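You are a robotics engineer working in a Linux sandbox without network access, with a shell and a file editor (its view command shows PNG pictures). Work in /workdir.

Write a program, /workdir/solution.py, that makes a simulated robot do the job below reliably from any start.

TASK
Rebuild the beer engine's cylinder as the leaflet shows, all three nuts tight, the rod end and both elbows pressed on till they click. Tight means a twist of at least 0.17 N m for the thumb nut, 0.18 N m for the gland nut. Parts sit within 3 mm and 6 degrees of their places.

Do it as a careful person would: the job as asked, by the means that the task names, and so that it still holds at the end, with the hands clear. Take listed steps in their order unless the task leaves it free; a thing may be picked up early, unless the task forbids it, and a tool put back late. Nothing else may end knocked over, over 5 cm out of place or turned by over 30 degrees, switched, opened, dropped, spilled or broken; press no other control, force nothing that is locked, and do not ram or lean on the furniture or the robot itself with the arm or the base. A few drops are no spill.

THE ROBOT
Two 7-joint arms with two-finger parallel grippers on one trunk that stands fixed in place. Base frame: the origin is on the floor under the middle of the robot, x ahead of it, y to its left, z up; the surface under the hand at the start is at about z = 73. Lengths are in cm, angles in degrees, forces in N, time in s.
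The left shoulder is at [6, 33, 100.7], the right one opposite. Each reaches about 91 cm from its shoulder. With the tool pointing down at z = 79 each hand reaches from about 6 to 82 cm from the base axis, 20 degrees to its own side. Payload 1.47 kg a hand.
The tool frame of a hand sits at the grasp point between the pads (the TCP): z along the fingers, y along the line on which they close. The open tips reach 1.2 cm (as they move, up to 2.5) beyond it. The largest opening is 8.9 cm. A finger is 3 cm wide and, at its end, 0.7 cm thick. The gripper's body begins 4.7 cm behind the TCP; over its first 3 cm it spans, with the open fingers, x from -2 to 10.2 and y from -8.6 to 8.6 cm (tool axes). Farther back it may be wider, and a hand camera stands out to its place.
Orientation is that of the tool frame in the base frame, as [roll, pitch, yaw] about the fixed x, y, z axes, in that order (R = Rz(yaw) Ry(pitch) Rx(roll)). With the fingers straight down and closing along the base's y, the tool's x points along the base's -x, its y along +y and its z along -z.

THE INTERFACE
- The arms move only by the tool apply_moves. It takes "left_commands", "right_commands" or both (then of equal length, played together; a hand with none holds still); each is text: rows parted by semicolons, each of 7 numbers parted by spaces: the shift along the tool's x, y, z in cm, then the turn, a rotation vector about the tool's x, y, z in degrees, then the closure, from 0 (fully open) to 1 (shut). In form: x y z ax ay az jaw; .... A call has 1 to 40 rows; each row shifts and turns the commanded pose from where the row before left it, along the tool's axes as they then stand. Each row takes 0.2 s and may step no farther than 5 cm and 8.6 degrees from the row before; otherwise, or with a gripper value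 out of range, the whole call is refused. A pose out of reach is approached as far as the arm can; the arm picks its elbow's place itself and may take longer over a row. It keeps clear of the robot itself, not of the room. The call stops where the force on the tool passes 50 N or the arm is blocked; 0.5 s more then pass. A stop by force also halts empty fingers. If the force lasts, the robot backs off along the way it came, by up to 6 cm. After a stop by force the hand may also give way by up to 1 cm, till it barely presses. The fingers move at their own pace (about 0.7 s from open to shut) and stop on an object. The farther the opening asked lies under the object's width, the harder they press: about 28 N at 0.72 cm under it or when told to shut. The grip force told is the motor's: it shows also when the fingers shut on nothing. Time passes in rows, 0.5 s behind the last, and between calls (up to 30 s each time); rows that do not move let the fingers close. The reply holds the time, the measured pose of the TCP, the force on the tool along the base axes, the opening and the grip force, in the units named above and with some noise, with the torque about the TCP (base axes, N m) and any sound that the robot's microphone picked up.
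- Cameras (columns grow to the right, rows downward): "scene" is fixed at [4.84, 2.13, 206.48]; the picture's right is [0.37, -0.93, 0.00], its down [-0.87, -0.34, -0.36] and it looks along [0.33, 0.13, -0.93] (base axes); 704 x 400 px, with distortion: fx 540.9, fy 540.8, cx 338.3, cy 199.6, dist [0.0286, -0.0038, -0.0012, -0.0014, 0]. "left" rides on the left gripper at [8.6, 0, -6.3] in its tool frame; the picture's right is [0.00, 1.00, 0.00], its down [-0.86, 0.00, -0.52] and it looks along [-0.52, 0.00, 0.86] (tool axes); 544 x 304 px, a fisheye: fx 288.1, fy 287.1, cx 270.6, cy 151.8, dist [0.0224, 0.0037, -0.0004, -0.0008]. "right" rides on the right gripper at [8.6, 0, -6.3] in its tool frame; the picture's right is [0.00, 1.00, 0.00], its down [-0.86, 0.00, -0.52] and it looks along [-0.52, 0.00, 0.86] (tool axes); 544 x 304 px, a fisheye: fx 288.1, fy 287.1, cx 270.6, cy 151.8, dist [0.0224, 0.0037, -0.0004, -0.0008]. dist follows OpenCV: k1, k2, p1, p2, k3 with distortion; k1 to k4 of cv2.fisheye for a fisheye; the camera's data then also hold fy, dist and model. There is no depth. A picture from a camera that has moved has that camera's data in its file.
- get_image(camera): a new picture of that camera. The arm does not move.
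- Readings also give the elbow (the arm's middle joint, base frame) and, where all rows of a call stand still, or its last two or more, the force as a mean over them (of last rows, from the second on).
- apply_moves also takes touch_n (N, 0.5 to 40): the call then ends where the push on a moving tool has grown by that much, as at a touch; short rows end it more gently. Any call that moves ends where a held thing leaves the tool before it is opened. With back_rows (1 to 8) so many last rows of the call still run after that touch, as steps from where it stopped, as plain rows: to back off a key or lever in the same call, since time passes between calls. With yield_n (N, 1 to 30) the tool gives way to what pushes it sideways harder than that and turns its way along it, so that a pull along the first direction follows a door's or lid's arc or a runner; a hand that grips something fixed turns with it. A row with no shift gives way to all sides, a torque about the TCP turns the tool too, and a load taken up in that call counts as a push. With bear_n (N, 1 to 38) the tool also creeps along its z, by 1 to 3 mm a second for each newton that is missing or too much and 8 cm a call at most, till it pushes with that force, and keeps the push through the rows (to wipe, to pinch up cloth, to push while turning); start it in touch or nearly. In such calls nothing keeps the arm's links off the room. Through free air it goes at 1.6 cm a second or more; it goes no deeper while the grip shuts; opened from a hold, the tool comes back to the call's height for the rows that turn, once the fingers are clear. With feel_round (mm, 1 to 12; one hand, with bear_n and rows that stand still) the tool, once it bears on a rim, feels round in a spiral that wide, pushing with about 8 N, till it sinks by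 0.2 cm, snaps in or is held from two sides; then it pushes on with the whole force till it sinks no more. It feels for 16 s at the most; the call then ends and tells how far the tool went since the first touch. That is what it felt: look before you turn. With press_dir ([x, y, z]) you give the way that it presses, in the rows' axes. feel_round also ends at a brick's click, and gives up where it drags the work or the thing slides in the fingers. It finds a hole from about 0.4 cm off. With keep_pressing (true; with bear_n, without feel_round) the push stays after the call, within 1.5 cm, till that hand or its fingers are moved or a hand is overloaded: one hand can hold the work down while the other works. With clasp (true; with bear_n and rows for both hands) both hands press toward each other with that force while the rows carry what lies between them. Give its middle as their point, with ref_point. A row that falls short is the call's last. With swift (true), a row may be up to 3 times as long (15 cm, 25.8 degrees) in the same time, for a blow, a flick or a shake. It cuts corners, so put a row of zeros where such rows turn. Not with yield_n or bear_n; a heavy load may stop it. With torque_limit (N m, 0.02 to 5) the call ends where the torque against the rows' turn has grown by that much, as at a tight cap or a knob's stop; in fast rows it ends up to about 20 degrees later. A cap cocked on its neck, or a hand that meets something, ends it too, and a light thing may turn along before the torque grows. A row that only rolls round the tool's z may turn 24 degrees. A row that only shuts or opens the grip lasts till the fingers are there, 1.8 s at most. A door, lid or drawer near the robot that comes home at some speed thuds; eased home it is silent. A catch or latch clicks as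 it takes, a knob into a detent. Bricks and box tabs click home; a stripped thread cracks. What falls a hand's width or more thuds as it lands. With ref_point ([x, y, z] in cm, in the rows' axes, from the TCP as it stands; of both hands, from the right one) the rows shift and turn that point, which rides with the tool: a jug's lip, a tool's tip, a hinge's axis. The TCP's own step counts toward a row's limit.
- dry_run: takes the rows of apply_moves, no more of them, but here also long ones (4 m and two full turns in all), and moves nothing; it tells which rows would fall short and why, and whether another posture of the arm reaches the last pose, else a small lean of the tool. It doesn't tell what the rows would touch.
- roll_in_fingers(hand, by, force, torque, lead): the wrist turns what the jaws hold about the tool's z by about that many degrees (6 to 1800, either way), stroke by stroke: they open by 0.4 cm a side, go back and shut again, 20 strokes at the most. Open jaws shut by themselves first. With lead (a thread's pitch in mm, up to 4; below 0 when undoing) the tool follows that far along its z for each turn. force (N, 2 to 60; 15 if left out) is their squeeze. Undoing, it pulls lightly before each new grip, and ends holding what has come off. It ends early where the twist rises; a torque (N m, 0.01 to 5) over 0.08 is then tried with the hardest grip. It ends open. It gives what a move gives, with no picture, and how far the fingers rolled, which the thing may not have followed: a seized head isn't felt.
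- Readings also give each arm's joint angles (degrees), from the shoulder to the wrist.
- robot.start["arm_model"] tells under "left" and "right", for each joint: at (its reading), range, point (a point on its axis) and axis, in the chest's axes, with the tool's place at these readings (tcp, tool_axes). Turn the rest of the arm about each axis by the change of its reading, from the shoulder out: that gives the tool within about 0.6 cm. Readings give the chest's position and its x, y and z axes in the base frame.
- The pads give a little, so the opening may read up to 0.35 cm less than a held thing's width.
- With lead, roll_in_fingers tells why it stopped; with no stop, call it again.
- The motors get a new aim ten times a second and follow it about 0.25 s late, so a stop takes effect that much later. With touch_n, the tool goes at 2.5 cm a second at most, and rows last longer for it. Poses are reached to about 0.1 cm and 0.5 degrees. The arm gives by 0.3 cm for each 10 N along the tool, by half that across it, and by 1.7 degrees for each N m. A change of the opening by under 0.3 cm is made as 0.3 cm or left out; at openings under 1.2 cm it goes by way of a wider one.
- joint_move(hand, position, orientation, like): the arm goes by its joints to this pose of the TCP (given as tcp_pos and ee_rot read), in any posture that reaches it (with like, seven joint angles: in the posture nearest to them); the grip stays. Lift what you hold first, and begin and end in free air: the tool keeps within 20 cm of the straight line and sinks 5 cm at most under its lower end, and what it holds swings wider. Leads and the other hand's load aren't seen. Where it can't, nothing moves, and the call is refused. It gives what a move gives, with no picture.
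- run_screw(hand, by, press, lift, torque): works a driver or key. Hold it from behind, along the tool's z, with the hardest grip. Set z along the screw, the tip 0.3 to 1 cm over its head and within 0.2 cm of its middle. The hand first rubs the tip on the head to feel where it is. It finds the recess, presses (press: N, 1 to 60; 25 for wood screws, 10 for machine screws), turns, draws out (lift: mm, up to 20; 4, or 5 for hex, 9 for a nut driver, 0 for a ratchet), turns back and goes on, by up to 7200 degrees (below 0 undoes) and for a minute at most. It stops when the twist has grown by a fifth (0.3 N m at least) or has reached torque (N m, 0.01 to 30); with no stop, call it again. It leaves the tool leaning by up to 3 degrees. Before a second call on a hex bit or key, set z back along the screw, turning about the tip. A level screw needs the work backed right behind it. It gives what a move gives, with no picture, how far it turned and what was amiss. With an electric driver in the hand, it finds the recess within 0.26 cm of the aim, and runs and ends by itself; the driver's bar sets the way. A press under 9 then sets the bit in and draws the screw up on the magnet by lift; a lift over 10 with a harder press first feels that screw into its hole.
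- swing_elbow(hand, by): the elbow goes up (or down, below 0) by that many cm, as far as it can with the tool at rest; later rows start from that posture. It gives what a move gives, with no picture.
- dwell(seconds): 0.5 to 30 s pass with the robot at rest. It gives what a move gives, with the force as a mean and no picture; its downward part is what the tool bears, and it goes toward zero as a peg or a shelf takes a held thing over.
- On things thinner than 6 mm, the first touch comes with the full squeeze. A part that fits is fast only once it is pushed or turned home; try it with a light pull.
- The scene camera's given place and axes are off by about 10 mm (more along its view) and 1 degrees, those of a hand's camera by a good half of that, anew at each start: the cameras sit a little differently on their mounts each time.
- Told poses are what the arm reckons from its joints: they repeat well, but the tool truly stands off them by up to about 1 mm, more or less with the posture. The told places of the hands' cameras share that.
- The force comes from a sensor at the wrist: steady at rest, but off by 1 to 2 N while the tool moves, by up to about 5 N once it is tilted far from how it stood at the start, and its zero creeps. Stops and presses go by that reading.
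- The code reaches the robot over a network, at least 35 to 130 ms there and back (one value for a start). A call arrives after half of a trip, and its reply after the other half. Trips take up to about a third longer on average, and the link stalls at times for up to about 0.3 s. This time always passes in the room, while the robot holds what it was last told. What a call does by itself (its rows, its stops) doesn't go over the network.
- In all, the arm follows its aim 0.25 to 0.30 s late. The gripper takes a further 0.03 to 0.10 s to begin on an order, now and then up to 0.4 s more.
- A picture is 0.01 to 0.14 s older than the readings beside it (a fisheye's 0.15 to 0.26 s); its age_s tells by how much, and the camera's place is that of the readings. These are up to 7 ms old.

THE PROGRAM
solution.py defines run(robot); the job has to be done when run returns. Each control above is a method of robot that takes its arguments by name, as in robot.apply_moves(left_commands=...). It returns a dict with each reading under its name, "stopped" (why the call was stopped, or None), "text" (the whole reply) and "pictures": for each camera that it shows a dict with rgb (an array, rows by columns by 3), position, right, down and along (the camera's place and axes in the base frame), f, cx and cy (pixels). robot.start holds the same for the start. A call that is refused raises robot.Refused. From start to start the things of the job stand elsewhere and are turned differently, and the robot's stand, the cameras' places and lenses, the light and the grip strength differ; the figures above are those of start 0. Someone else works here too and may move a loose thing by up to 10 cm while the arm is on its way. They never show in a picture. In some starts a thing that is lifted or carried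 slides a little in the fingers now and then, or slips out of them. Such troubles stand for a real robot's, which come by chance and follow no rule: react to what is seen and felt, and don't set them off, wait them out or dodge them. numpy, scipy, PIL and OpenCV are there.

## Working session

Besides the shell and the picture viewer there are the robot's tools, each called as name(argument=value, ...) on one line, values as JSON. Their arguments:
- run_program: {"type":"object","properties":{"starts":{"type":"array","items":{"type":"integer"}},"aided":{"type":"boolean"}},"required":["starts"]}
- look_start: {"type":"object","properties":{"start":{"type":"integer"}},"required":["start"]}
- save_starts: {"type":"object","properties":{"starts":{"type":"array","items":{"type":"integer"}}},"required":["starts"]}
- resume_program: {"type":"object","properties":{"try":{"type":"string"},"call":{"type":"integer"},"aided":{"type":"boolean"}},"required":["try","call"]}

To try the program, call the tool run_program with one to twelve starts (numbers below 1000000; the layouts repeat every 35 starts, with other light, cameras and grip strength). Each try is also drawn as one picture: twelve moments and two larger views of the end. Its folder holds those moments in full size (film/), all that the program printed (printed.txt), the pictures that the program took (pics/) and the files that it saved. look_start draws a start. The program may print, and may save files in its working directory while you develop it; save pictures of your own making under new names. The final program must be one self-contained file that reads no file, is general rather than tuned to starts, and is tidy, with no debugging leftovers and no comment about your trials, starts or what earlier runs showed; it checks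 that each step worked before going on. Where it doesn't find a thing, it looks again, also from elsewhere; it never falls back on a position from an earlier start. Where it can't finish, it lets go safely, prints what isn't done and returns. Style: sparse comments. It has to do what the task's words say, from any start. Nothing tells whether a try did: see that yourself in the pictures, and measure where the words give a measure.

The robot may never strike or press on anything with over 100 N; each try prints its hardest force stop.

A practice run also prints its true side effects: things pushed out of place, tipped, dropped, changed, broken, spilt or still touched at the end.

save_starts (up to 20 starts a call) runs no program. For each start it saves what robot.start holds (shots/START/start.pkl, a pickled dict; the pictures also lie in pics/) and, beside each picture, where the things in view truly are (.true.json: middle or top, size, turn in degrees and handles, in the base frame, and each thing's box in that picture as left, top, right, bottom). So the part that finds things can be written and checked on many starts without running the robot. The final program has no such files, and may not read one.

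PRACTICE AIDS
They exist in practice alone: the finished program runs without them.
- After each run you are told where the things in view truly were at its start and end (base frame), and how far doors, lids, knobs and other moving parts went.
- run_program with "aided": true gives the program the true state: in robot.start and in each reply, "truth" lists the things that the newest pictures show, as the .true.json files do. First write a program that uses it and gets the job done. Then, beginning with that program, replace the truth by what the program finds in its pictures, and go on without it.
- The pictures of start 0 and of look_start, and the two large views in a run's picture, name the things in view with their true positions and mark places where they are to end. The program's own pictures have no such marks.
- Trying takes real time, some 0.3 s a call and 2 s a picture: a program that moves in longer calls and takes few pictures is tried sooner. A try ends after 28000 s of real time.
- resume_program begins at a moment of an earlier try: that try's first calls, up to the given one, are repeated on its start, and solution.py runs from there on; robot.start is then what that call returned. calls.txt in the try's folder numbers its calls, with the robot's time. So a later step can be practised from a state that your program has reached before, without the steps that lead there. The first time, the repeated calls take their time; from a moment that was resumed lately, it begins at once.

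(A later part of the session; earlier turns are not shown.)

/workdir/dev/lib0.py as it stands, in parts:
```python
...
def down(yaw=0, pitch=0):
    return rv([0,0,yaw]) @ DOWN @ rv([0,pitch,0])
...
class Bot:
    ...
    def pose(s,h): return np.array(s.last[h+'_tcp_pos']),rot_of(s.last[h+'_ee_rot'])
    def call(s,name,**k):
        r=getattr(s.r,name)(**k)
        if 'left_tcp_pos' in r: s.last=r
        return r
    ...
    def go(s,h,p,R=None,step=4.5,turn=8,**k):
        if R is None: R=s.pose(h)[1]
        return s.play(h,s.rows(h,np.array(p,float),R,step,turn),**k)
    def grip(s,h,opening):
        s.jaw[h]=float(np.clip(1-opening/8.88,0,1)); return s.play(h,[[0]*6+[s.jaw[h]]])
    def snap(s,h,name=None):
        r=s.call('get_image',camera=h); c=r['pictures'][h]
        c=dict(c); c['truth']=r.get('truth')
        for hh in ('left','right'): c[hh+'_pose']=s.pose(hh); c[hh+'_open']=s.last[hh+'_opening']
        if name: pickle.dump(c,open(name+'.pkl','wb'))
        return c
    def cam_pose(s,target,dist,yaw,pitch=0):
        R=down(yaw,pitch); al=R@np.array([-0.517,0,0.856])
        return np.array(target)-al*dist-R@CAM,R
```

run_program(starts=[0], aided=true)

```text
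start 0: the program ran to its end; ended at 48 s after 38 calls; force stops 0; side effects: none; picture: runs/004_start0/film.png
truly, at the start (base frame, cm): inlet valve middle [47.2, 40.0, 74.4], turned -147.0 degrees; barrel seal middle [41.7, 14.6, 73.3], turned 73.0 degrees; barrel seal middle [57.6, 29.5, 73.3], turned -148.0 degrees; cylinder barrel middle [51.0, 47.3, 78.9], turned 37.0 degrees; piston middle [47.4, 28.6, 83.5], turned -165.0 degrees; piston flap middle [65.4, 31.5, 73.4], turned -110.0 degrees; top end middle [64.4, -8.4, 75.2], turned -97.0 degrees; rod seal middle [41.6, 36.3, 73.5], turned -23.0 degrees; thumb nut middle [52.0, -2.4, 73.9], turned -12.0 degrees; thumb nut middle [67.3, 16.7, 73.9], turned -175.0 degrees; gland nut middle [39.5, -9.5, 74.0], turned -113.0 degrees; rod end middle [42.1, 7.8, 73.9], turned 0.0 degrees; inlet elbow middle [40.5, -18.9, 73.7], turned -121.0 degrees; outlet elbow middle [31.7, 30.3, 73.7], turned 5.0 degrees
truly, at the end (base frame, cm): inlet valve middle [47.2, 40.0, 74.4], turned -147.0 degrees; barrel seal middle [41.7, 14.6, 73.3], turned 73.0 degrees; barrel seal middle [57.6, 29.5, 73.3], turned -148.0 degrees; cylinder barrel middle [51.0, 47.3, 78.9], turned 37.0 degrees; piston middle [47.4, 28.6, 83.5], turned -165.0 degrees; piston flap middle [65.4, 31.5, 73.4], turned -110.0 degrees; top end middle [64.4, -8.4, 75.2], turned -97.0 degrees; rod seal middle [41.6, 36.3, 73.5], turned -23.0 degrees; thumb nut middle [52.0, -2.4, 73.9], turned -12.0 degrees; thumb nut middle [67.3, 16.7, 73.9], turned -175.0 degrees; gland nut middle [39.5, -9.5, 74.0], turned -113.0 degrees; rod end middle [42.1, 7.8, 73.9], turned 0.0 degrees; inlet elbow middle [40.5, -18.9, 73.7],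 turned -121.0 degrees; outlet elbow middle [31.7, 30.3, 73.7], turned 5.0 degrees
0, 0.0], [0.0, 0.0, 1.0]]
[84.47335521  9.         99.02526783] time: 37.9
left_tcp_pos: [77.21, 13.48, 109.78]
left_ee_rot: [179.9, 22.0, 179.9]
left_wrist_force: [0.1, 0.0, 0.1]
left_moment: [0.01, 0.01, 0.0]
left_opening: 8.88
left_grasp_force: 0.0
left_joint angles: [19.3, 51.0, -7.4, 26.9, -0.2, 81.1, -164.3]
left_elbow: [30.81, 24.99, 115.11]
left hand out of reach, approached as far as the arm can: row 1 (row 1: the arm is stretched; short by 2.5 cm and 0.0 degrees)
right_tcp_pos: [38.03, -24.98, 111.96]
right_ee_rot: [-180.0, 0.0, -179.9]
right_wrist_force: [0.0, 0.0, -0.3]
right_moment: [0.0, 0.0, 0.0]
right_opening: 8.88
right_grasp_force: 0.1
right_joint angles: [31.9, -28.5, -12.7, 117.8, -6.0, 90.0, -159.4]
right_elbow: [-1.39, -39.0, 128.91]
left joints allow a turn about the tool's z of: [10.0, -340.0]
chest position: [0.02, -0.02, 100.68]
chest axes: [[1.0, 0.0, 0.0], [0.0, 1.0, 0.0], [0.0, 0.0, 1.0]]
[79.39659297  9.         92.2079014 ] time: 39.9
left_tcp_pos: [79.36, 8.99, 92.25]
left_ee_rot: [179.9, 21.9, -180.0]
left_wrist_force: [0.3, 0.3, -0.4]
left_moment: [-0.02, 0.02, -0.02]
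left_opening: 8.88
left_grasp_force: 0.1
left_joint angles: [23.1, 52.1, -6.3, 54.1, -3.2, 53.3, -158.4]
left_elbow: [30.39, 23.18, 114.59]
right_tcp_pos: [38.02, -24.99, 111.97]
right_ee_rot: [-180.0, 0.0, -180.0]
right_wrist_force: [0.1, 0.0, -0.3]
right_moment: [-0.01, 0.01, 0.0]
right_opening: 8.88
right_grasp_force: 0.0
right_joint angles: [31.9, -28.5, -12.7, 117.8, -6.0, 90.0, -159.4]
right_elbow: [-1.39, -39.0, 128.91]
left joints allow a turn about the tool's z of: [20.0, -350.0]
chest position: [0.02, -0.02, 100.68]
chest axes: [[1.0, 0.0, 0.0], [0.0, 1.0, 0.0], [0.0, 0.0, 1.0]]
[74.31983072  9.         85.39053496] time: 41.9
left_tcp_pos: [74.43, 8.98, 85.31]
left_ee_rot: [-179.6, 22.0, -179.8]
left_wrist_force: [-0.1, -0.2, 0.0]
left_moment: [0.04, -0.01, 0.01]
left_opening: 8.88
left_grasp_force: 0.1
left_joint angles: [27.2, 43.8, -8.6, 80.6, -3.1, 35.4, -155.7]
left_elbow: [27.7, 22.69, 118.3]
right_tcp_pos: [38.02, -24.99, 111.97]
right_ee_rot: [-180.0, 0.0, -179.9]
right_wrist_force: [-0.1, 0.1, -0.2]
right_moment: [-0.02, -0.02, 0.0]
right_opening: 8.88
right_grasp_force: 0.3
right_joint angles: [31.9, -28.5, -12.7, 117.8, -6.0, 90.0, -159.4]
right_elbow: [-1.39, -39.0, 128.91]
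left joints allow a turn about the tool's z of: [40.0, -360.0]
chest position: [0.02, -0.02, 100.68]
chest axes: [[1.0, 0.0, 0.0], [0.0, 1.0, 0.0], [0.0, 0.0, 1.0]]
```

```bash
cd /workdir/runs/004_start0; ls . pics film | head -80; head -c 2500 printed.txt; grep -n "allow\|reach" printed.txt; head -c 1500 calls.txt; cd /workdir; python3 - <<'E'
import pickle,cv2,numpy as np,glob
import os
def L(n):
    p=glob.glob(f'runs/004_start0/**/{n}.pkl',recursive=True)+glob.glob(f'{n}.pkl')
    return pickle.load(open(p[0],'rb'))['rgb'][::-1,::-1,::-1]
for i in range(3):
    m=np.vstack([np.hstack([L(f'leaf_2_{i}'),L(f'leaf_3_{i}')]),np.hstack([L(f'leaf_1_{i}'),L(f'leaf_0_{i}')])])
    cv2.imwrite(f'/tmp/l{i}.png',cv2.resize(m,None,fx=1.8,fy=1.8,interpolation=cv2.INTER_CUBIC))
E
```

```text
.:
calls.txt
film
film.png
leaf_0_0.pkl
leaf_0_1.pkl
leaf_0_2.pkl
leaf_1_0.pkl
leaf_1_1.pkl
leaf_1_2.pkl
leaf_2_0.pkl
leaf_2_1.pkl
leaf_2_2.pkl
leaf_3_0.pkl
leaf_3_1.pkl
leaf_3_2.pkl
pics
printed.txt
solution.py

film:
00_0s.png
01_7s.png
02_12s.png
03_12s.png
04_18s.png
05_24s.png
06_30s.png
07_35s.png
08_40s.png
09_40s.png
10_47s.png
11_48s.png

pics:
000_left.json
000_left.png
000_right.json
000_right.png
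000_scene.json
000_scene.png
004_right.json
004_right.png
007_right.json
007_right.png
009_right.json
009_right.png
015_right.json
015_right.png
017_right.json
017_right.png
020_right.json
020_right.png
027_left.json
027_left.png
030_left.json
030_left.png
032_left.json
032_left.png
038_left.json
038_left.png
041_left.json
041_left.png
043_left.json
043_left.png
dict_keys(['stopped', 'text', 'time', 'left_tcp_pos', 'left_ee_rot', 'left_wrist_force', 'left_moment', 'left_opening', 'left_grasp_force', 'left_joint angles', 'left_elbow', 'right_tcp_pos', 'right_ee_rot', 'right_wrist_force', 'right_moment', 'right_opening', 'right_grasp_force', 'right_joint angles', 'right_elbow', 'chest position', 'chest axes', 'truth', 'pictures', 'arm_model']) [{'name': 'inlet valve', 'centre': [47.2, 40.0, 74.4], 'size': [2.3, 2.3, 2.9], 'yaw': -147.0, 'tilt': 0, 'foot_top_z': [73.0, 75.9]}, {'name': 'barrel seal', 'centre': [41.7, 14.6, 73.3], 'size': [5.9, 5.9, 0.7], 'yaw': 73.0, 'tilt': 0, 'foot_top_z': [73.0, 73.7]}, {'name': 'barrel seal', 'centre': [57.6, 29.5, 73.3], 'size': [5.9, 5.9, 0.7], 'yaw': -148.0, 'tilt': 0, 'foot_top_z': [73.0, 73.7]}, {'name': 'cylinder barrel', 'centre': [51.0, 47.3, 78.9], 'size': [5.4, 5.4, 11.8], 'yaw': 37.0, 'tilt': 0, 'foot_top_z': [73.0, 84.8]}, {'name': 'piston', 'centre': [47.4, 28.6, 83.5], 'size': [4.1, 4.1, 21.0], 'yaw': -165.0, 'tilt': 0, 'foot_top_z': [73.0, 94.0]}, {'name': 'piston flap', 'centre': [65.4, 31.5, 73.4], 'size': [3.4, 3.4, 0.8], 'yaw': -110.0, 'tilt': 0, 'foot_top_z': [73.0, 73.8]}, {'name': 'top end', 'centre': [64.4, -8.4, 75.2], 'size': [12.6, 9.1, 4.4], 'yaw': -97.0, 'tilt': 0, 'foot_top_z': [73.0, 77.4]}, {'name': 'rod seal', 'centre': [41.6, 36.3, 73.5], 'size': [1.8, 1.8, 1.0], 'yaw': -23.0, 'tilt': 0, 'foot_top_z': [73.0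, 74.0]}, {'name': 'thumb nut', 'centre': [52.0, -2.4, 73.9], 'size': [2.5, 2.5, 1.8], 'yaw': -12.0, 'tilt': 0, 'foot_top_z': [73.0, 74.8]}, {'name': 'thumb nut', 'centre': [67.3, 16.7, 73.9], 'size': [2.5, 2.5, 1.8], 'yaw': -175.0, 'tilt': 0, 'foot_top_z': [73.0, 74.8]}, {'name': 'gland nut', 'centre': [39.5, -9.5, 74.0], 'size': [3.5, 3.5, 2.0], 'yaw': -113.0, 'tilt': 0, 'foot_top_z': [73.0, 75.0]}, {'name': 'rod end', 'centre': [42.1, 7.8, 73.9], 'size': [1.9, 1.9, 3.6], 'yaw': 0.0, 'tilt': 97, 'foot_top_z': [72.7, 75.1]}, {'name': 'inlet elbow', 'centre': [40.5, -18.9, 73.7], 'size': [1.8, 3.3, 3.3], 'yaw': -121.0, 'tilt': 90, 'foot_top_z': [72.5, 74.9]}, {'name': 'outlet elbow', 'centre': [31.7, 30.3, 73.7], 'size': [1.8, 3.3, 3.3], 'yaw': 5.0, 'tilt': 90, 'foot_top_z': [72.5, 74.9]}]
[ 84.47335521 -11.5         99.02526783] time: 4.3
left_tcp_pos: [37.86, 26.56, 109.77]
left_ee_rot: [-179.9, -0.1, 179.9]
left_wrist_force: [0.1, 0.1, -0.1]
left_moment: [-0.01, 0.01, -0.01]
left_opening: 8.88
left_grasp_force: 0.0
left_joint angles: [39.1, -19:right hand out of reach, approached as far as the arm can: row 1 (row 1: the arm is stretched; short by 1.9 cm and 0.0 degrees)
20:right joints allow a turn about the tool's z of: [340.0, -10.0]
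40:right joints allow a turn about the tool's z of: [360.0, -20.0]
60:right joints allow a turn about the tool's z of: [360.0, -40.0]
80:right hand out of reach, approached as far as the arm can: row 1 (row 1: the arm is stretched; short by 3.3 cm and 0.0 degrees)
81:right joints allow a turn about the tool's z of: [340.0, -10.0]
101:right hand out of reach, approached as far as the arm can: row 5 (row 5: the arm is stretched; short by 2.0 cm and 0.0 degrees)
102:right joints allow a turn about the tool's z of: [330.0, -20.0]
122:right joints allow a turn about the tool's z of: [350.0, -40.0]
134:left hand out of reach, approached as far as the arm can: row 2 (row 2: the arm is stretched; short by 3.2 cm and 0.0 degrees)
143:left joints allow a turn about the tool's z of: [0.0, -350.0]
163:left joints allow a turn about the tool's z of: [20.0, -360.0]
183:left joints allow a turn about the tool's z of: [40.0, -360.0]
195:left hand out of reach, approached as far as the arm can: row 1 (row 1: the arm is stretched; short by 2.5 cm and 0.0 degrees)
204:left joints allow a turn about the tool's z of: [10.0, -340.0]
224:left joints allow a turn about the tool's z of: [20.0, -350.0]
244:left joints allow a turn about the tool's z of: [40.0, -360.0]
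1 0.8 s apply_moves
2 3.4 s apply_moves
3 4.3 s apply_moves
4 4.5 s get_image
5 6.8 s apply_moves
6 6.9 s get_image
7 8.8 s apply_moves
8 8.9 s get_image
9 10.8 s apply_moves
10 11.8 s apply_moves
11 13.1 s apply_moves
12 13.9 s apply_moves
13 14.1 s get_image
14 16.0 s apply_moves
15 16.1 s get_image
16 17.9 s apply_moves
17 18.1 s get_image
18 20.1 s apply_moves
19 22.9 s apply_moves
20 23.8 s apply_moves
21 26.8 s apply_moves
22 28.0 s apply_moves
23 28.1 s get_image
24 29.7 s apply_moves
25 29.9 s get_image
26 31.7 s apply_moves
27 31.9 s get_image
28 33.8 s apply_moves
29 34.8 s apply_moves
30 36.9 s apply_moves
31 37.9 s apply_moves
32 38.0 s get_image
33 39.9 s apply_moves
34 40.0 s get_image
35 41.9 s apply_moves
36 42.0 s get_image
37 44.0 s apply_moves
38 47.5 s apply_moves
```

View /tmp/l0.png

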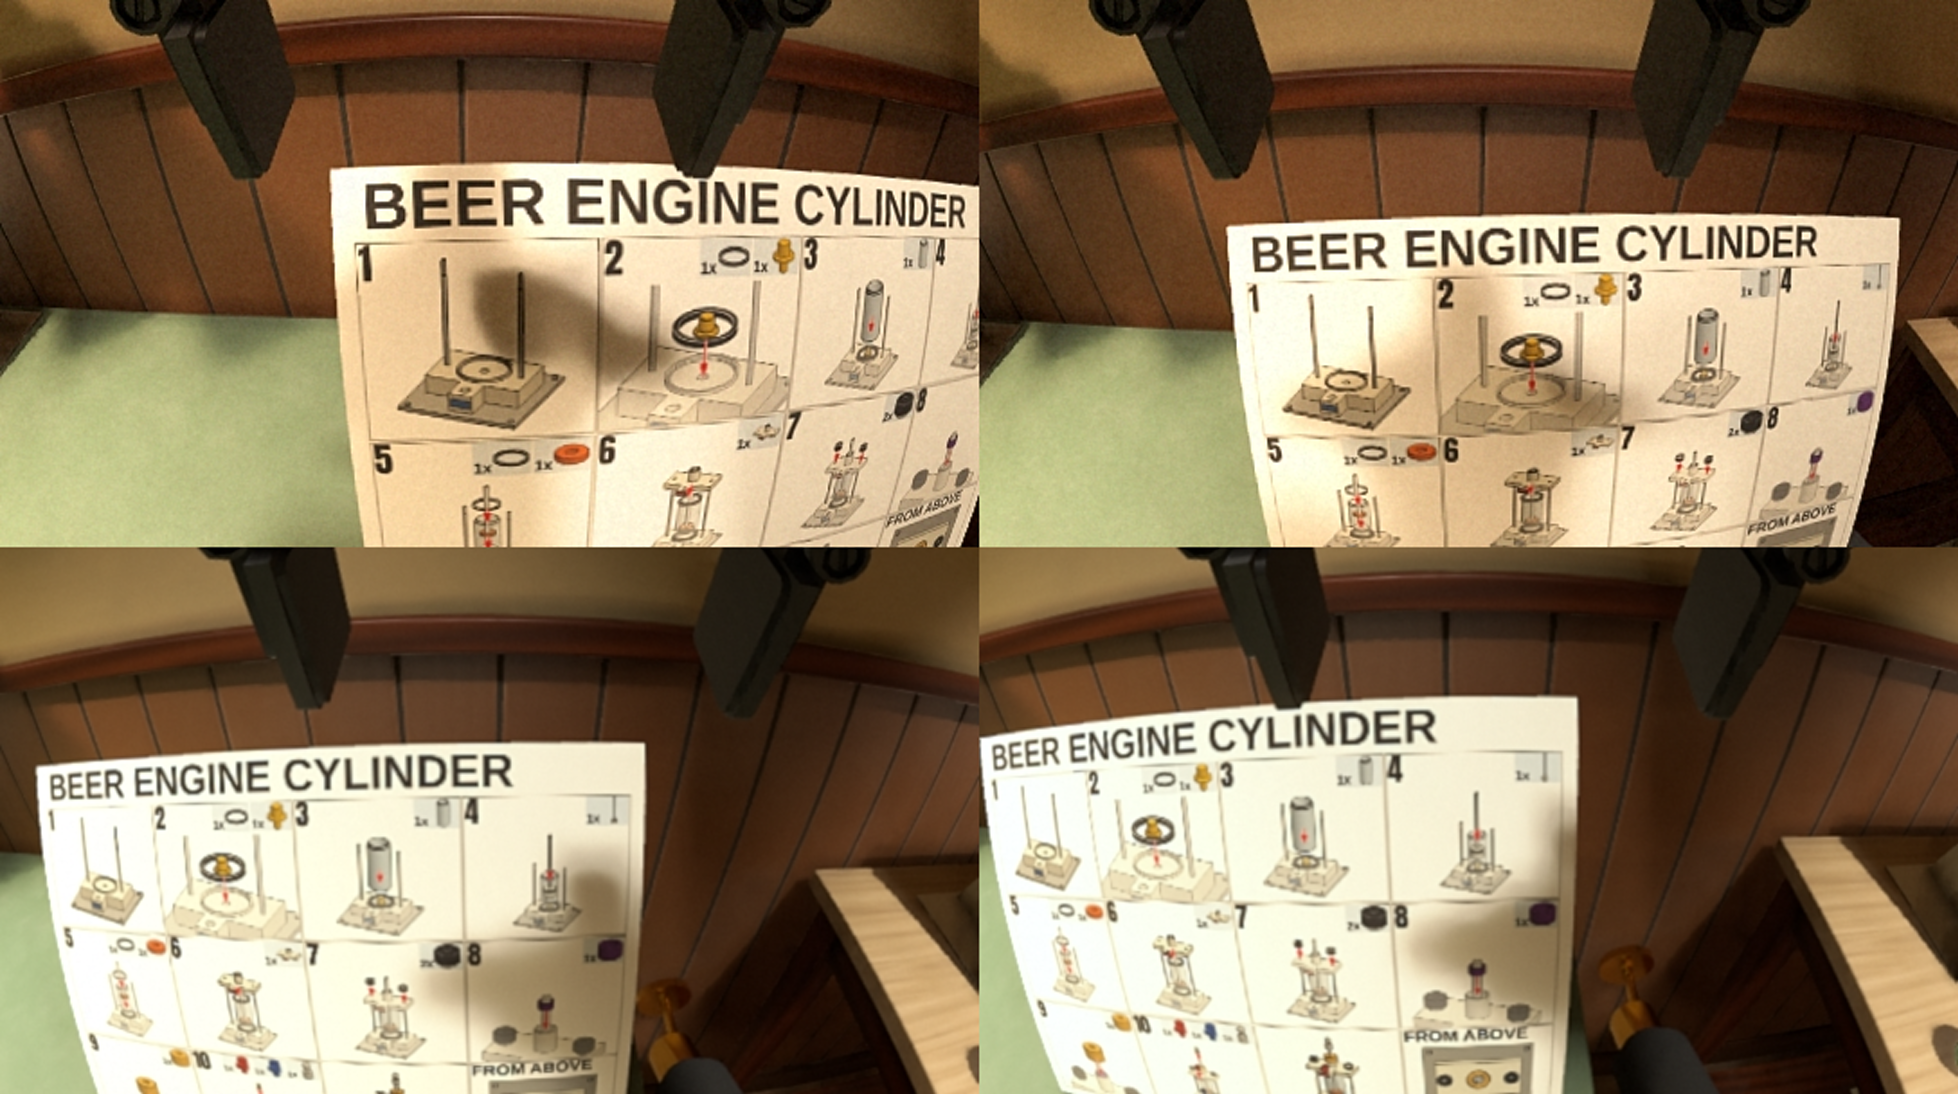

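View /tmp/l1.png

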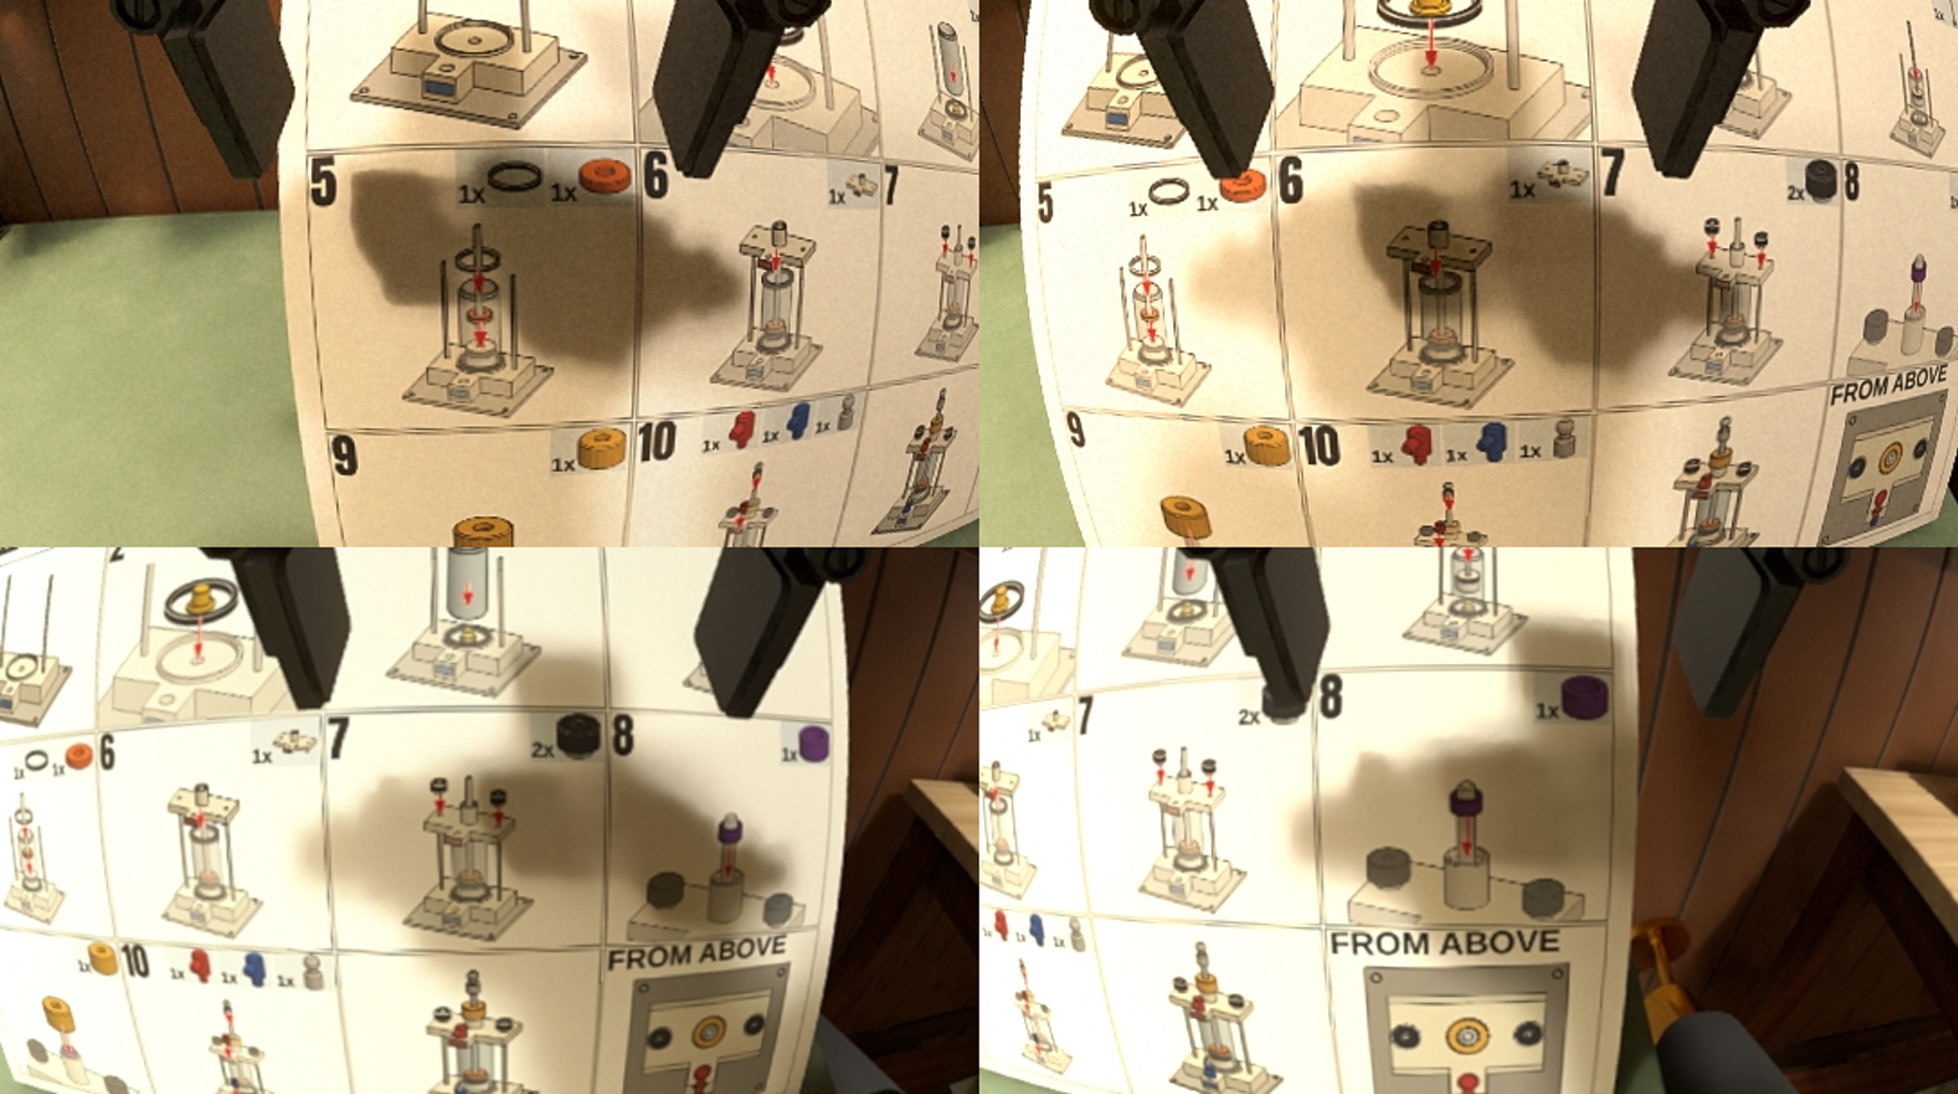

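View /tmp/l2.png

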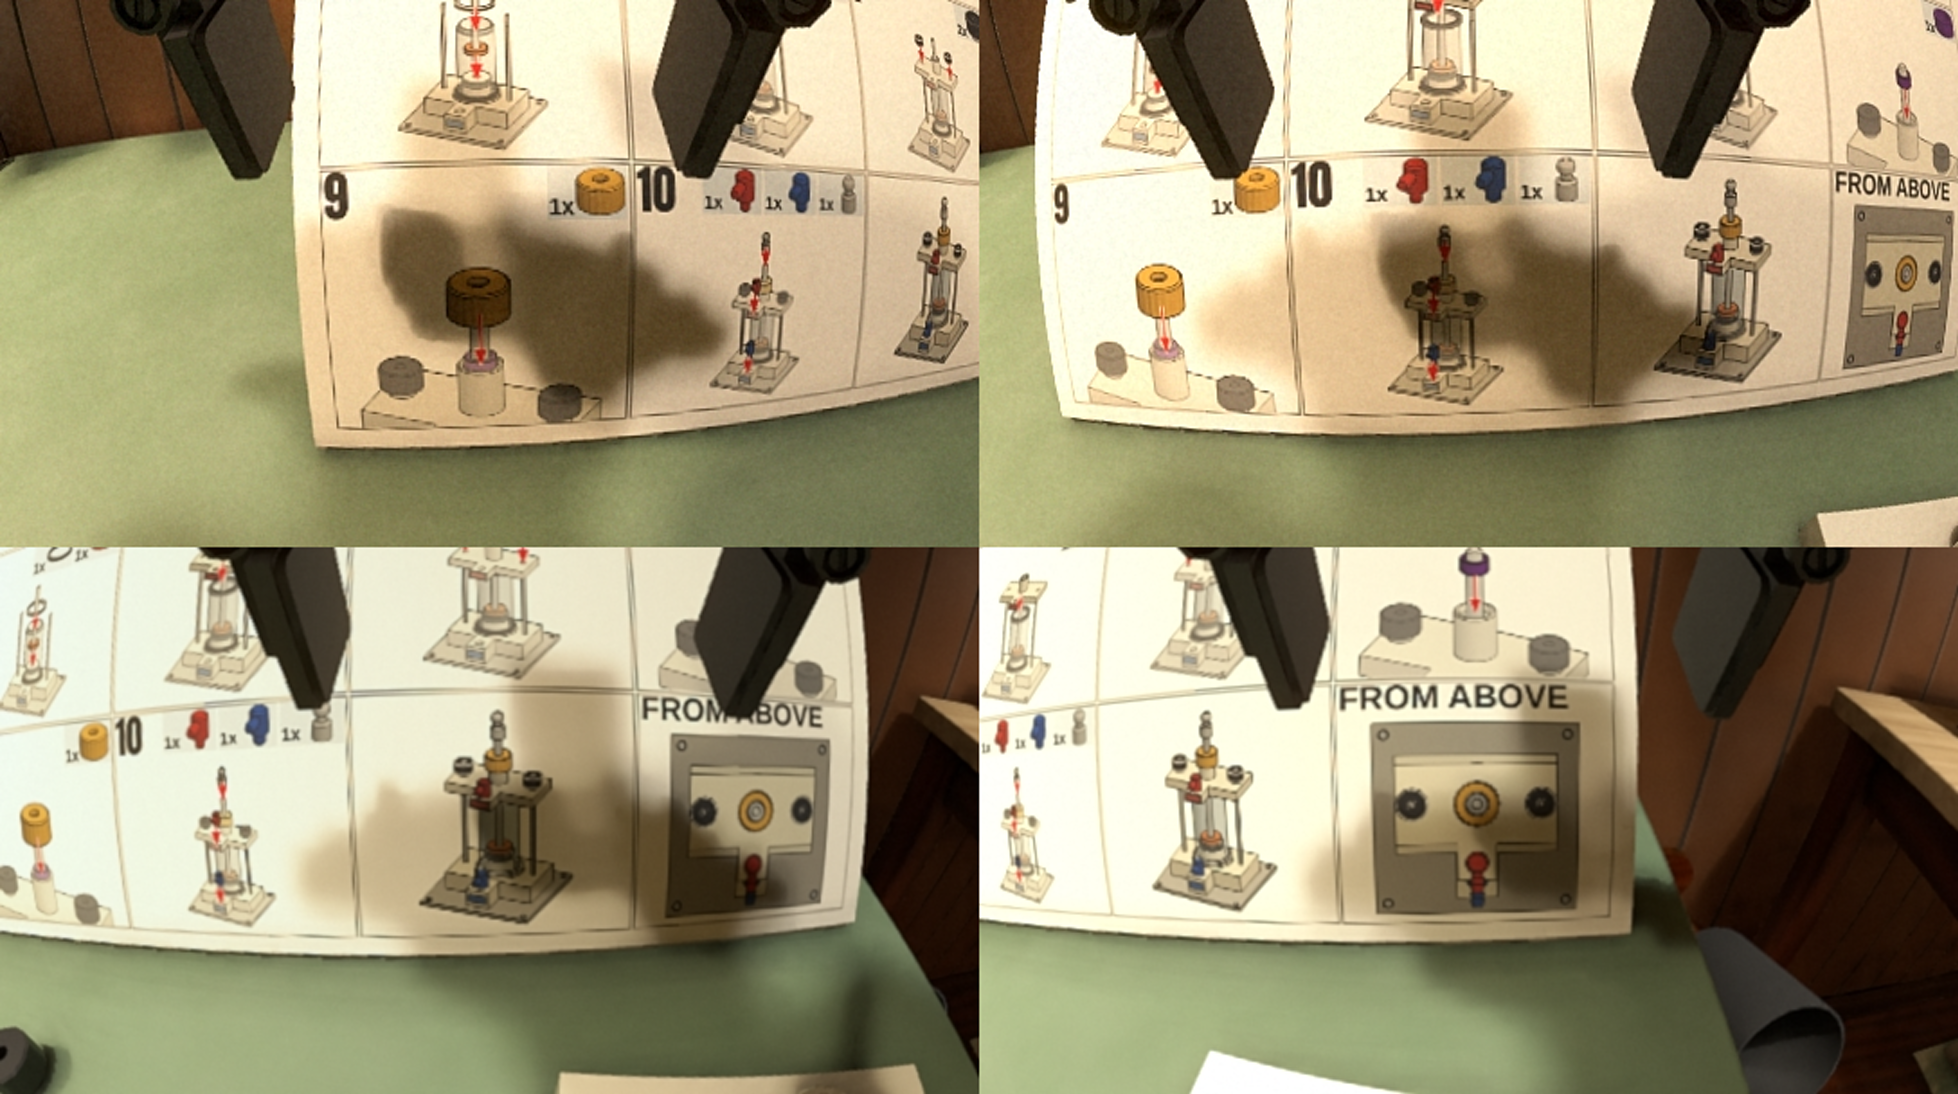

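```bash
cd /workdir; cat dev/lib0.py > solution.py; cat >> solution.py <<'E'

def run(robot):
    b=Bot(robot)
    def at(h,p,R,name):
        r=b.go(h,p,R); b.call('dwell',seconds=0.5)
        if 'reach' in r['text'] or r['stopped']: print(name,r['stopped'],[l for l in r['text'].split('\n') if 'reach' in l])
        b.snap(h,name)
    def up(h,z=102):
        p,R=b.pose(h); b.go(h,[p[0],p[1],max(z,p[2])])
    def visit(h,p,R,name,z=102):
        up(h,z); b.go(h,[p[0],p[1],max(z,p[2])],R); at(h,p,R,name)
    b.go('left',[38,45,112],down())
    F=np.array([57.3,11.5,80])
    for i,yaw in enumerate([0,45,90,135,180]):
        p,R=b.cam_pose(F,24,yaw,0); visit('right',p,R,f'fix_{i}',96)
    for i,yaw in enumerate([90,0]):
        p,R=b.cam_pose(F,26,yaw,25); visit('right',p,R,f'fixtop_{i}',100)
    p,R=b.cam_pose(F+[0,0,2],24,0,-25); visit('right',p,R,f'fixlow_0',100)
    p,R=b.cam_pose(F+[-4,0,-4],15,0,-15); at('right',p,R,f'fixlow_1')
    def part(h,name,c,yaws,d=14,zz=84):
        for i,(yaw,pitch) in enumerate(yaws):
            p,R=b.cam_pose(c,d+max(0,pitch)*0.1,yaw,pitch); p[2]=max(p[2],77.5); visit(h,p,R,f'{name}_{i}',zz)
    up('right',96)
    part('right','rodend',[42.1,7.8,74],[(0,25),(90,-15),(0,-15)])
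    part('right','block',[36.7,12,75],[(0,25),(20,-10)],16)
    part('right','gland',[39.5,-9.5,74],[(0,25),(0,-15)])
    part('right','blue',[40.5,-18.9,74],[(0,25),(0,-15),(90,-15),(180,-15)])
    part('right','thumb',[52,-2.4,74],[(0,25),(0,-15)])
    part('right','top',[64.4,-8.4,75],[(0,25),(0,-15),(90,-15)],17,88)
    up('right',100); b.go('right',[40,-15,105],down())
    part('left','red',[31.7,30.3,74],[(0,25),(-90,-15)],14,100)
    part('left','rodseal',[41.6,36.3,74],[(0,25),(0,-15)],14,100)
    part('left','valve',[47.2,40,74.5],[(0,-15),(-20,-25)],16,100)
    part('left','flap',[65.4,31.5,74],[(-90,0)],14,100)
    part('left','ring',[41.7,14.6,74],[(0,10)],14,100)
    part('left','barrel',[51,47.3,83],[(0,0),(0,-25)],18,100)
    part('left','piston',[47.4,28.6,78],[(0,-20)],22,100)
    part('left','pistontop',[47.4,28.6,92],[(0,-20)],16,100)
    up('left',105)
    b.go('left',[45,25,105],down(0))
    # gripper from the side
    for k,yaw in enumerate([0,-45,-90]):
        b.go('left',[45,25,105],down(yaw))
        for j,op in enumerate([8.88,2.5,0]):
            b.grip('left',op)
            p,R=b.cam_pose([45,25,111],27,90,-58); at('right',p,R,f'grip_{k}_{j}')
E
```

```text
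(no output)
```

run_program(starts=[0])

```text
start 0: the program ran to its end; ended at 248 s after 228 calls; force stops 0; side effects: none; picture: runs/005_start0/film.png
truly, at the start (base frame, cm): inlet valve middle [47.2, 40.0, 74.4], turned -147.0 degrees; barrel seal middle [41.7, 14.6, 73.3], turned 73.0 degrees; barrel seal middle [57.6, 29.5, 73.3], turned -148.0 degrees; cylinder barrel middle [51.0, 47.3, 78.9], turned 37.0 degrees; piston middle [47.4, 28.6, 83.5], turned -165.0 degrees; piston flap middle [65.4, 31.5, 73.4], turned -110.0 degrees; top end middle [64.4, -8.4, 75.2], turned -97.0 degrees; rod seal middle [41.6, 36.3, 73.5], turned -23.0 degrees; thumb nut middle [52.0, -2.4, 73.9], turned -12.0 degrees; thumb nut middle [67.3, 16.7, 73.9], turned -175.0 degrees; gland nut middle [39.5, -9.5, 74.0], turned -113.0 degrees; rod end middle [42.1, 7.8, 73.9], turned 0.0 degrees; inlet elbow middle [40.5, -18.9, 73.7], turned -121.0 degrees; outlet elbow middle [31.7, 30.3, 73.7], turned 5.0 degrees
truly, at the end (base frame, cm): inlet valve middle [47.2, 40.0, 74.4], turned -147.0 degrees; barrel seal middle [41.7, 14.6, 73.3], turned 73.0 degrees; barrel seal middle [57.6, 29.5, 73.3], turned -148.0 degrees; cylinder barrel middle [51.0, 47.3, 78.9], turned 37.0 degrees; piston middle [47.4, 28.6, 83.5], turned -165.0 degrees; piston flap middle [65.4, 31.5, 73.4], turned -110.0 degrees; top end middle [64.4, -8.4, 75.2], turned -97.0 degrees; rod seal middle [41.6, 36.3, 73.5], turned -23.0 degrees; thumb nut middle [52.0, -2.4, 73.9], turned -12.0 degrees; thumb nut middle [67.3, 16.7, 73.9], turned -175.0 degrees; gland nut middle [39.5, -9.5, 74.0], turned -113.0 degrees; rod end middle [42.1, 7.8, 73.9], turned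 0.0 degrees; inlet elbow middle [40.5, -18.9, 73.7], turned -121.0 degrees; outlet elbow middle [31.7, 30.3, 73.7], turned 5.0 degrees
y 3.1 cm and 4.0 degrees)']
blue_2 None ['right hand out of reach, approached as far as the arm can: row 1 (row 1: joint 7 at its end (1 is at the shoulder); short by 1.0 cm and 6.0 degrees)']
blue_3 None ['right hand out of reach, approached as far as the arm can: row 1 (row 1: joint 7 at its end (1 is at the shoulder); short by 0.3 cm and 8.0 degrees)']
top_0 None ['right hand out of reach, approached as far as the arm can: row 1 (row 1: the arm is stretched; short by 4.4 cm and 8.0 degrees)']
top_2 None ['right hand out of reach, approached as far as the arm can: row 1 (row 1: joint 7 at its end (1 is at the shoulder); short by 1.0 cm and 7.0 degrees)']
red_1 None ['left hand out of reach, approached as far as the arm can: row 1 (row 1: joint 2, 7 at its end (1 is at the shoulder); short by 3.9 cm and 3.0 degrees)']
flap_0 None ['left hand out of reach, approached as far as the arm can: row 1 (row 1: joint 7 at its end (1 is at the shoulder); short by 3.7 cm and 7.0 degrees)']
grip_0_0 None ['right hand out of reach, approached as far as the arm can: row 13 (row 13: joint 7 at its end (1 is at the shoulder); short by 1.8 cm and 7.0 degrees)']
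grip_0_1 None ['right hand out of reach, approached as far as the arm can: row 1 (row 1: joint 7 at its end (1 is at the shoulder); short by 1.8 cm and 7.0 degrees)']
grip_0_2 None ['right hand out of reach, approached as far as the arm can: row 1 (row 1: joint 7 at its end (1 is at the shoulder); short by 1.9 cm and 7.0 degrees)']
grip_1_0 None ['right hand out of reach, approached as far as the arm can: row 1 (row 1: joint 7 at its end (1 is at the shoulder); short by 1.9 cm and 7.0 degrees)']
grip_1_1 None ['right hand out of reach, approached as far as the arm can: row 1 (row 1: joint 7 at its end (1 is at the shoulder); short by 1.8 cm and 7.0 degrees)']
grip_1_2 None ['right hand out of reach, approached as far as the arm can: row 1 (row 1: joint 7 at its end (1 is at the shoulder); short by 1.8 cm and 7.0 degrees)']
grip_2_0 None ['right hand out of reach, approached as far as the arm can: row 1 (row 1: joint 7 at its end (1 is at the shoulder); short by 1.8 cm and 7.0 degrees)']
grip_2_1 None ['right hand out of reach, approached as far as the arm can: row 1 (row 1: joint 7 at its end (1 is at the shoulder); short by 1.8 cm and 7.0 degrees)']
grip_2_2 None ['right hand out of reach, approached as far as the arm can: row 1 (row 1: joint 7 at its end (1 is at the shoulder); short by 1.8 cm and 7.0 degrees)']
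```

```bash
cd /workdir; cat > dev/mont.py <<'E'
import sys,pickle,cv2,numpy as np,glob,os
def load(d,n):
    if os.path.exists(f'{d}/{n}.pkl'): return pickle.load(open(f'{d}/{n}.pkl','rb'))['rgb'][:,:,::-1]
    return cv2.imread(f'{d}/pics/{n}.png')
if __name__=='__main__':
    d=sys.argv[1]; cols=int(sys.argv[2]); sc=float(sys.argv[3]); names=sys.argv[4:]
    ims=[]
    for n in names:
        im=np.ascontiguousarray(load(d,n)[::-1,::-1]) 
        im=cv2.resize(im,(int(544*sc),int(304*sc)),interpolation=cv2.INTER_CUBIC)
        cv2.putText(im,n,(4,14),0,0.5,(0,255,255),1); ims.append(im)
    while len(ims)%cols: ims.append(ims[0]*0)
    cv2.imwrite('/tmp/m.png',np.vstack([np.hstack(ims[i:i+cols]) for i in range(0,len(ims),cols)]))
E
head -12 runs/005_start0/printed.txt | cut -c1-200; python3 dev/mont.py runs/005_start0 2 1.7 fix_0 fixtop_1 fixlow_0 fixlow_1 top_1 top_0; cp /tmp/m.png /tmp/m1.png; python3 dev/mont.py runs/005_start0 3 1.2 grip_0_0 grip_0_1 grip_0_2 grip_1_0 grip_1_1 grip_2_1
```

```text
fix_2 None ['right hand out of reach, approached as far as the arm can: row 1 (row 1: joint 7 at its end (1 is at the shoulder); short by 0.5 cm and 6.0 degrees)']
fix_3 None ['right hand out of reach, approached as far as the arm can: row 1 (row 1: joint 7 at its end (1 is at the shoulder); short by 0.5 cm and 8.0 degrees)']
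fix_4 None ['right hand out of reach, approached as far as the arm can: row 1 (row 1: joint 7 at its end (1 is at the shoulder); short by 0.4 cm and 8.0 degrees)']
fixtop_0 None ['right hand out of reach, approached as far as the arm can: row 1 (row 1: joint 7 at its end (1 is at the shoulder); short by 1.2 cm and 7.0 degrees)']
fixtop_1 None ['right hand out of reach, approached as far as the arm can: row 1 (row 1: joint 7 at its end (1 is at the shoulder); short by 0.6 cm and 6.0 degrees)']
rodend_1 None ['right hand out of reach, approached as far as the arm can: row 1 (row 1: joint 7 at its end (1 is at the shoulder); short by 3.1 cm and 4.0 degrees)']
blue_2 None ['right hand out of reach, approached as far as the arm can: row 1 (row 1: joint 7 at its end (1 is at the shoulder); short by 1.0 cm and 6.0 degrees)']
blue_3 None ['right hand out of reach, approached as far as the arm can: row 1 (row 1: joint 7 at its end (1 is at the shoulder); short by 0.3 cm and 8.0 degrees)']
top_0 None ['right hand out of reach, approached as far as the arm can: row 1 (row 1: the arm is stretched; short by 4.4 cm and 8.0 degrees)']
top_2 None ['right hand out of reach, approached as far as the arm can: row 1 (row 1: joint 7 at its end (1 is at the shoulder); short by 1.0 cm and 7.0 degrees)']
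red_1 None ['left hand out of reach, approached as far as the arm can: row 1 (row 1: joint 2, 7 at its end (1 is at the shoulder); short by 3.9 cm and 3.0 degrees)']
flap_0 None ['left hand out of reach, approached as far as the arm can: row 1 (row 1: joint 7 at its end (1 is at the shoulder); short by 3.7 cm and 7.0 degrees)']
```

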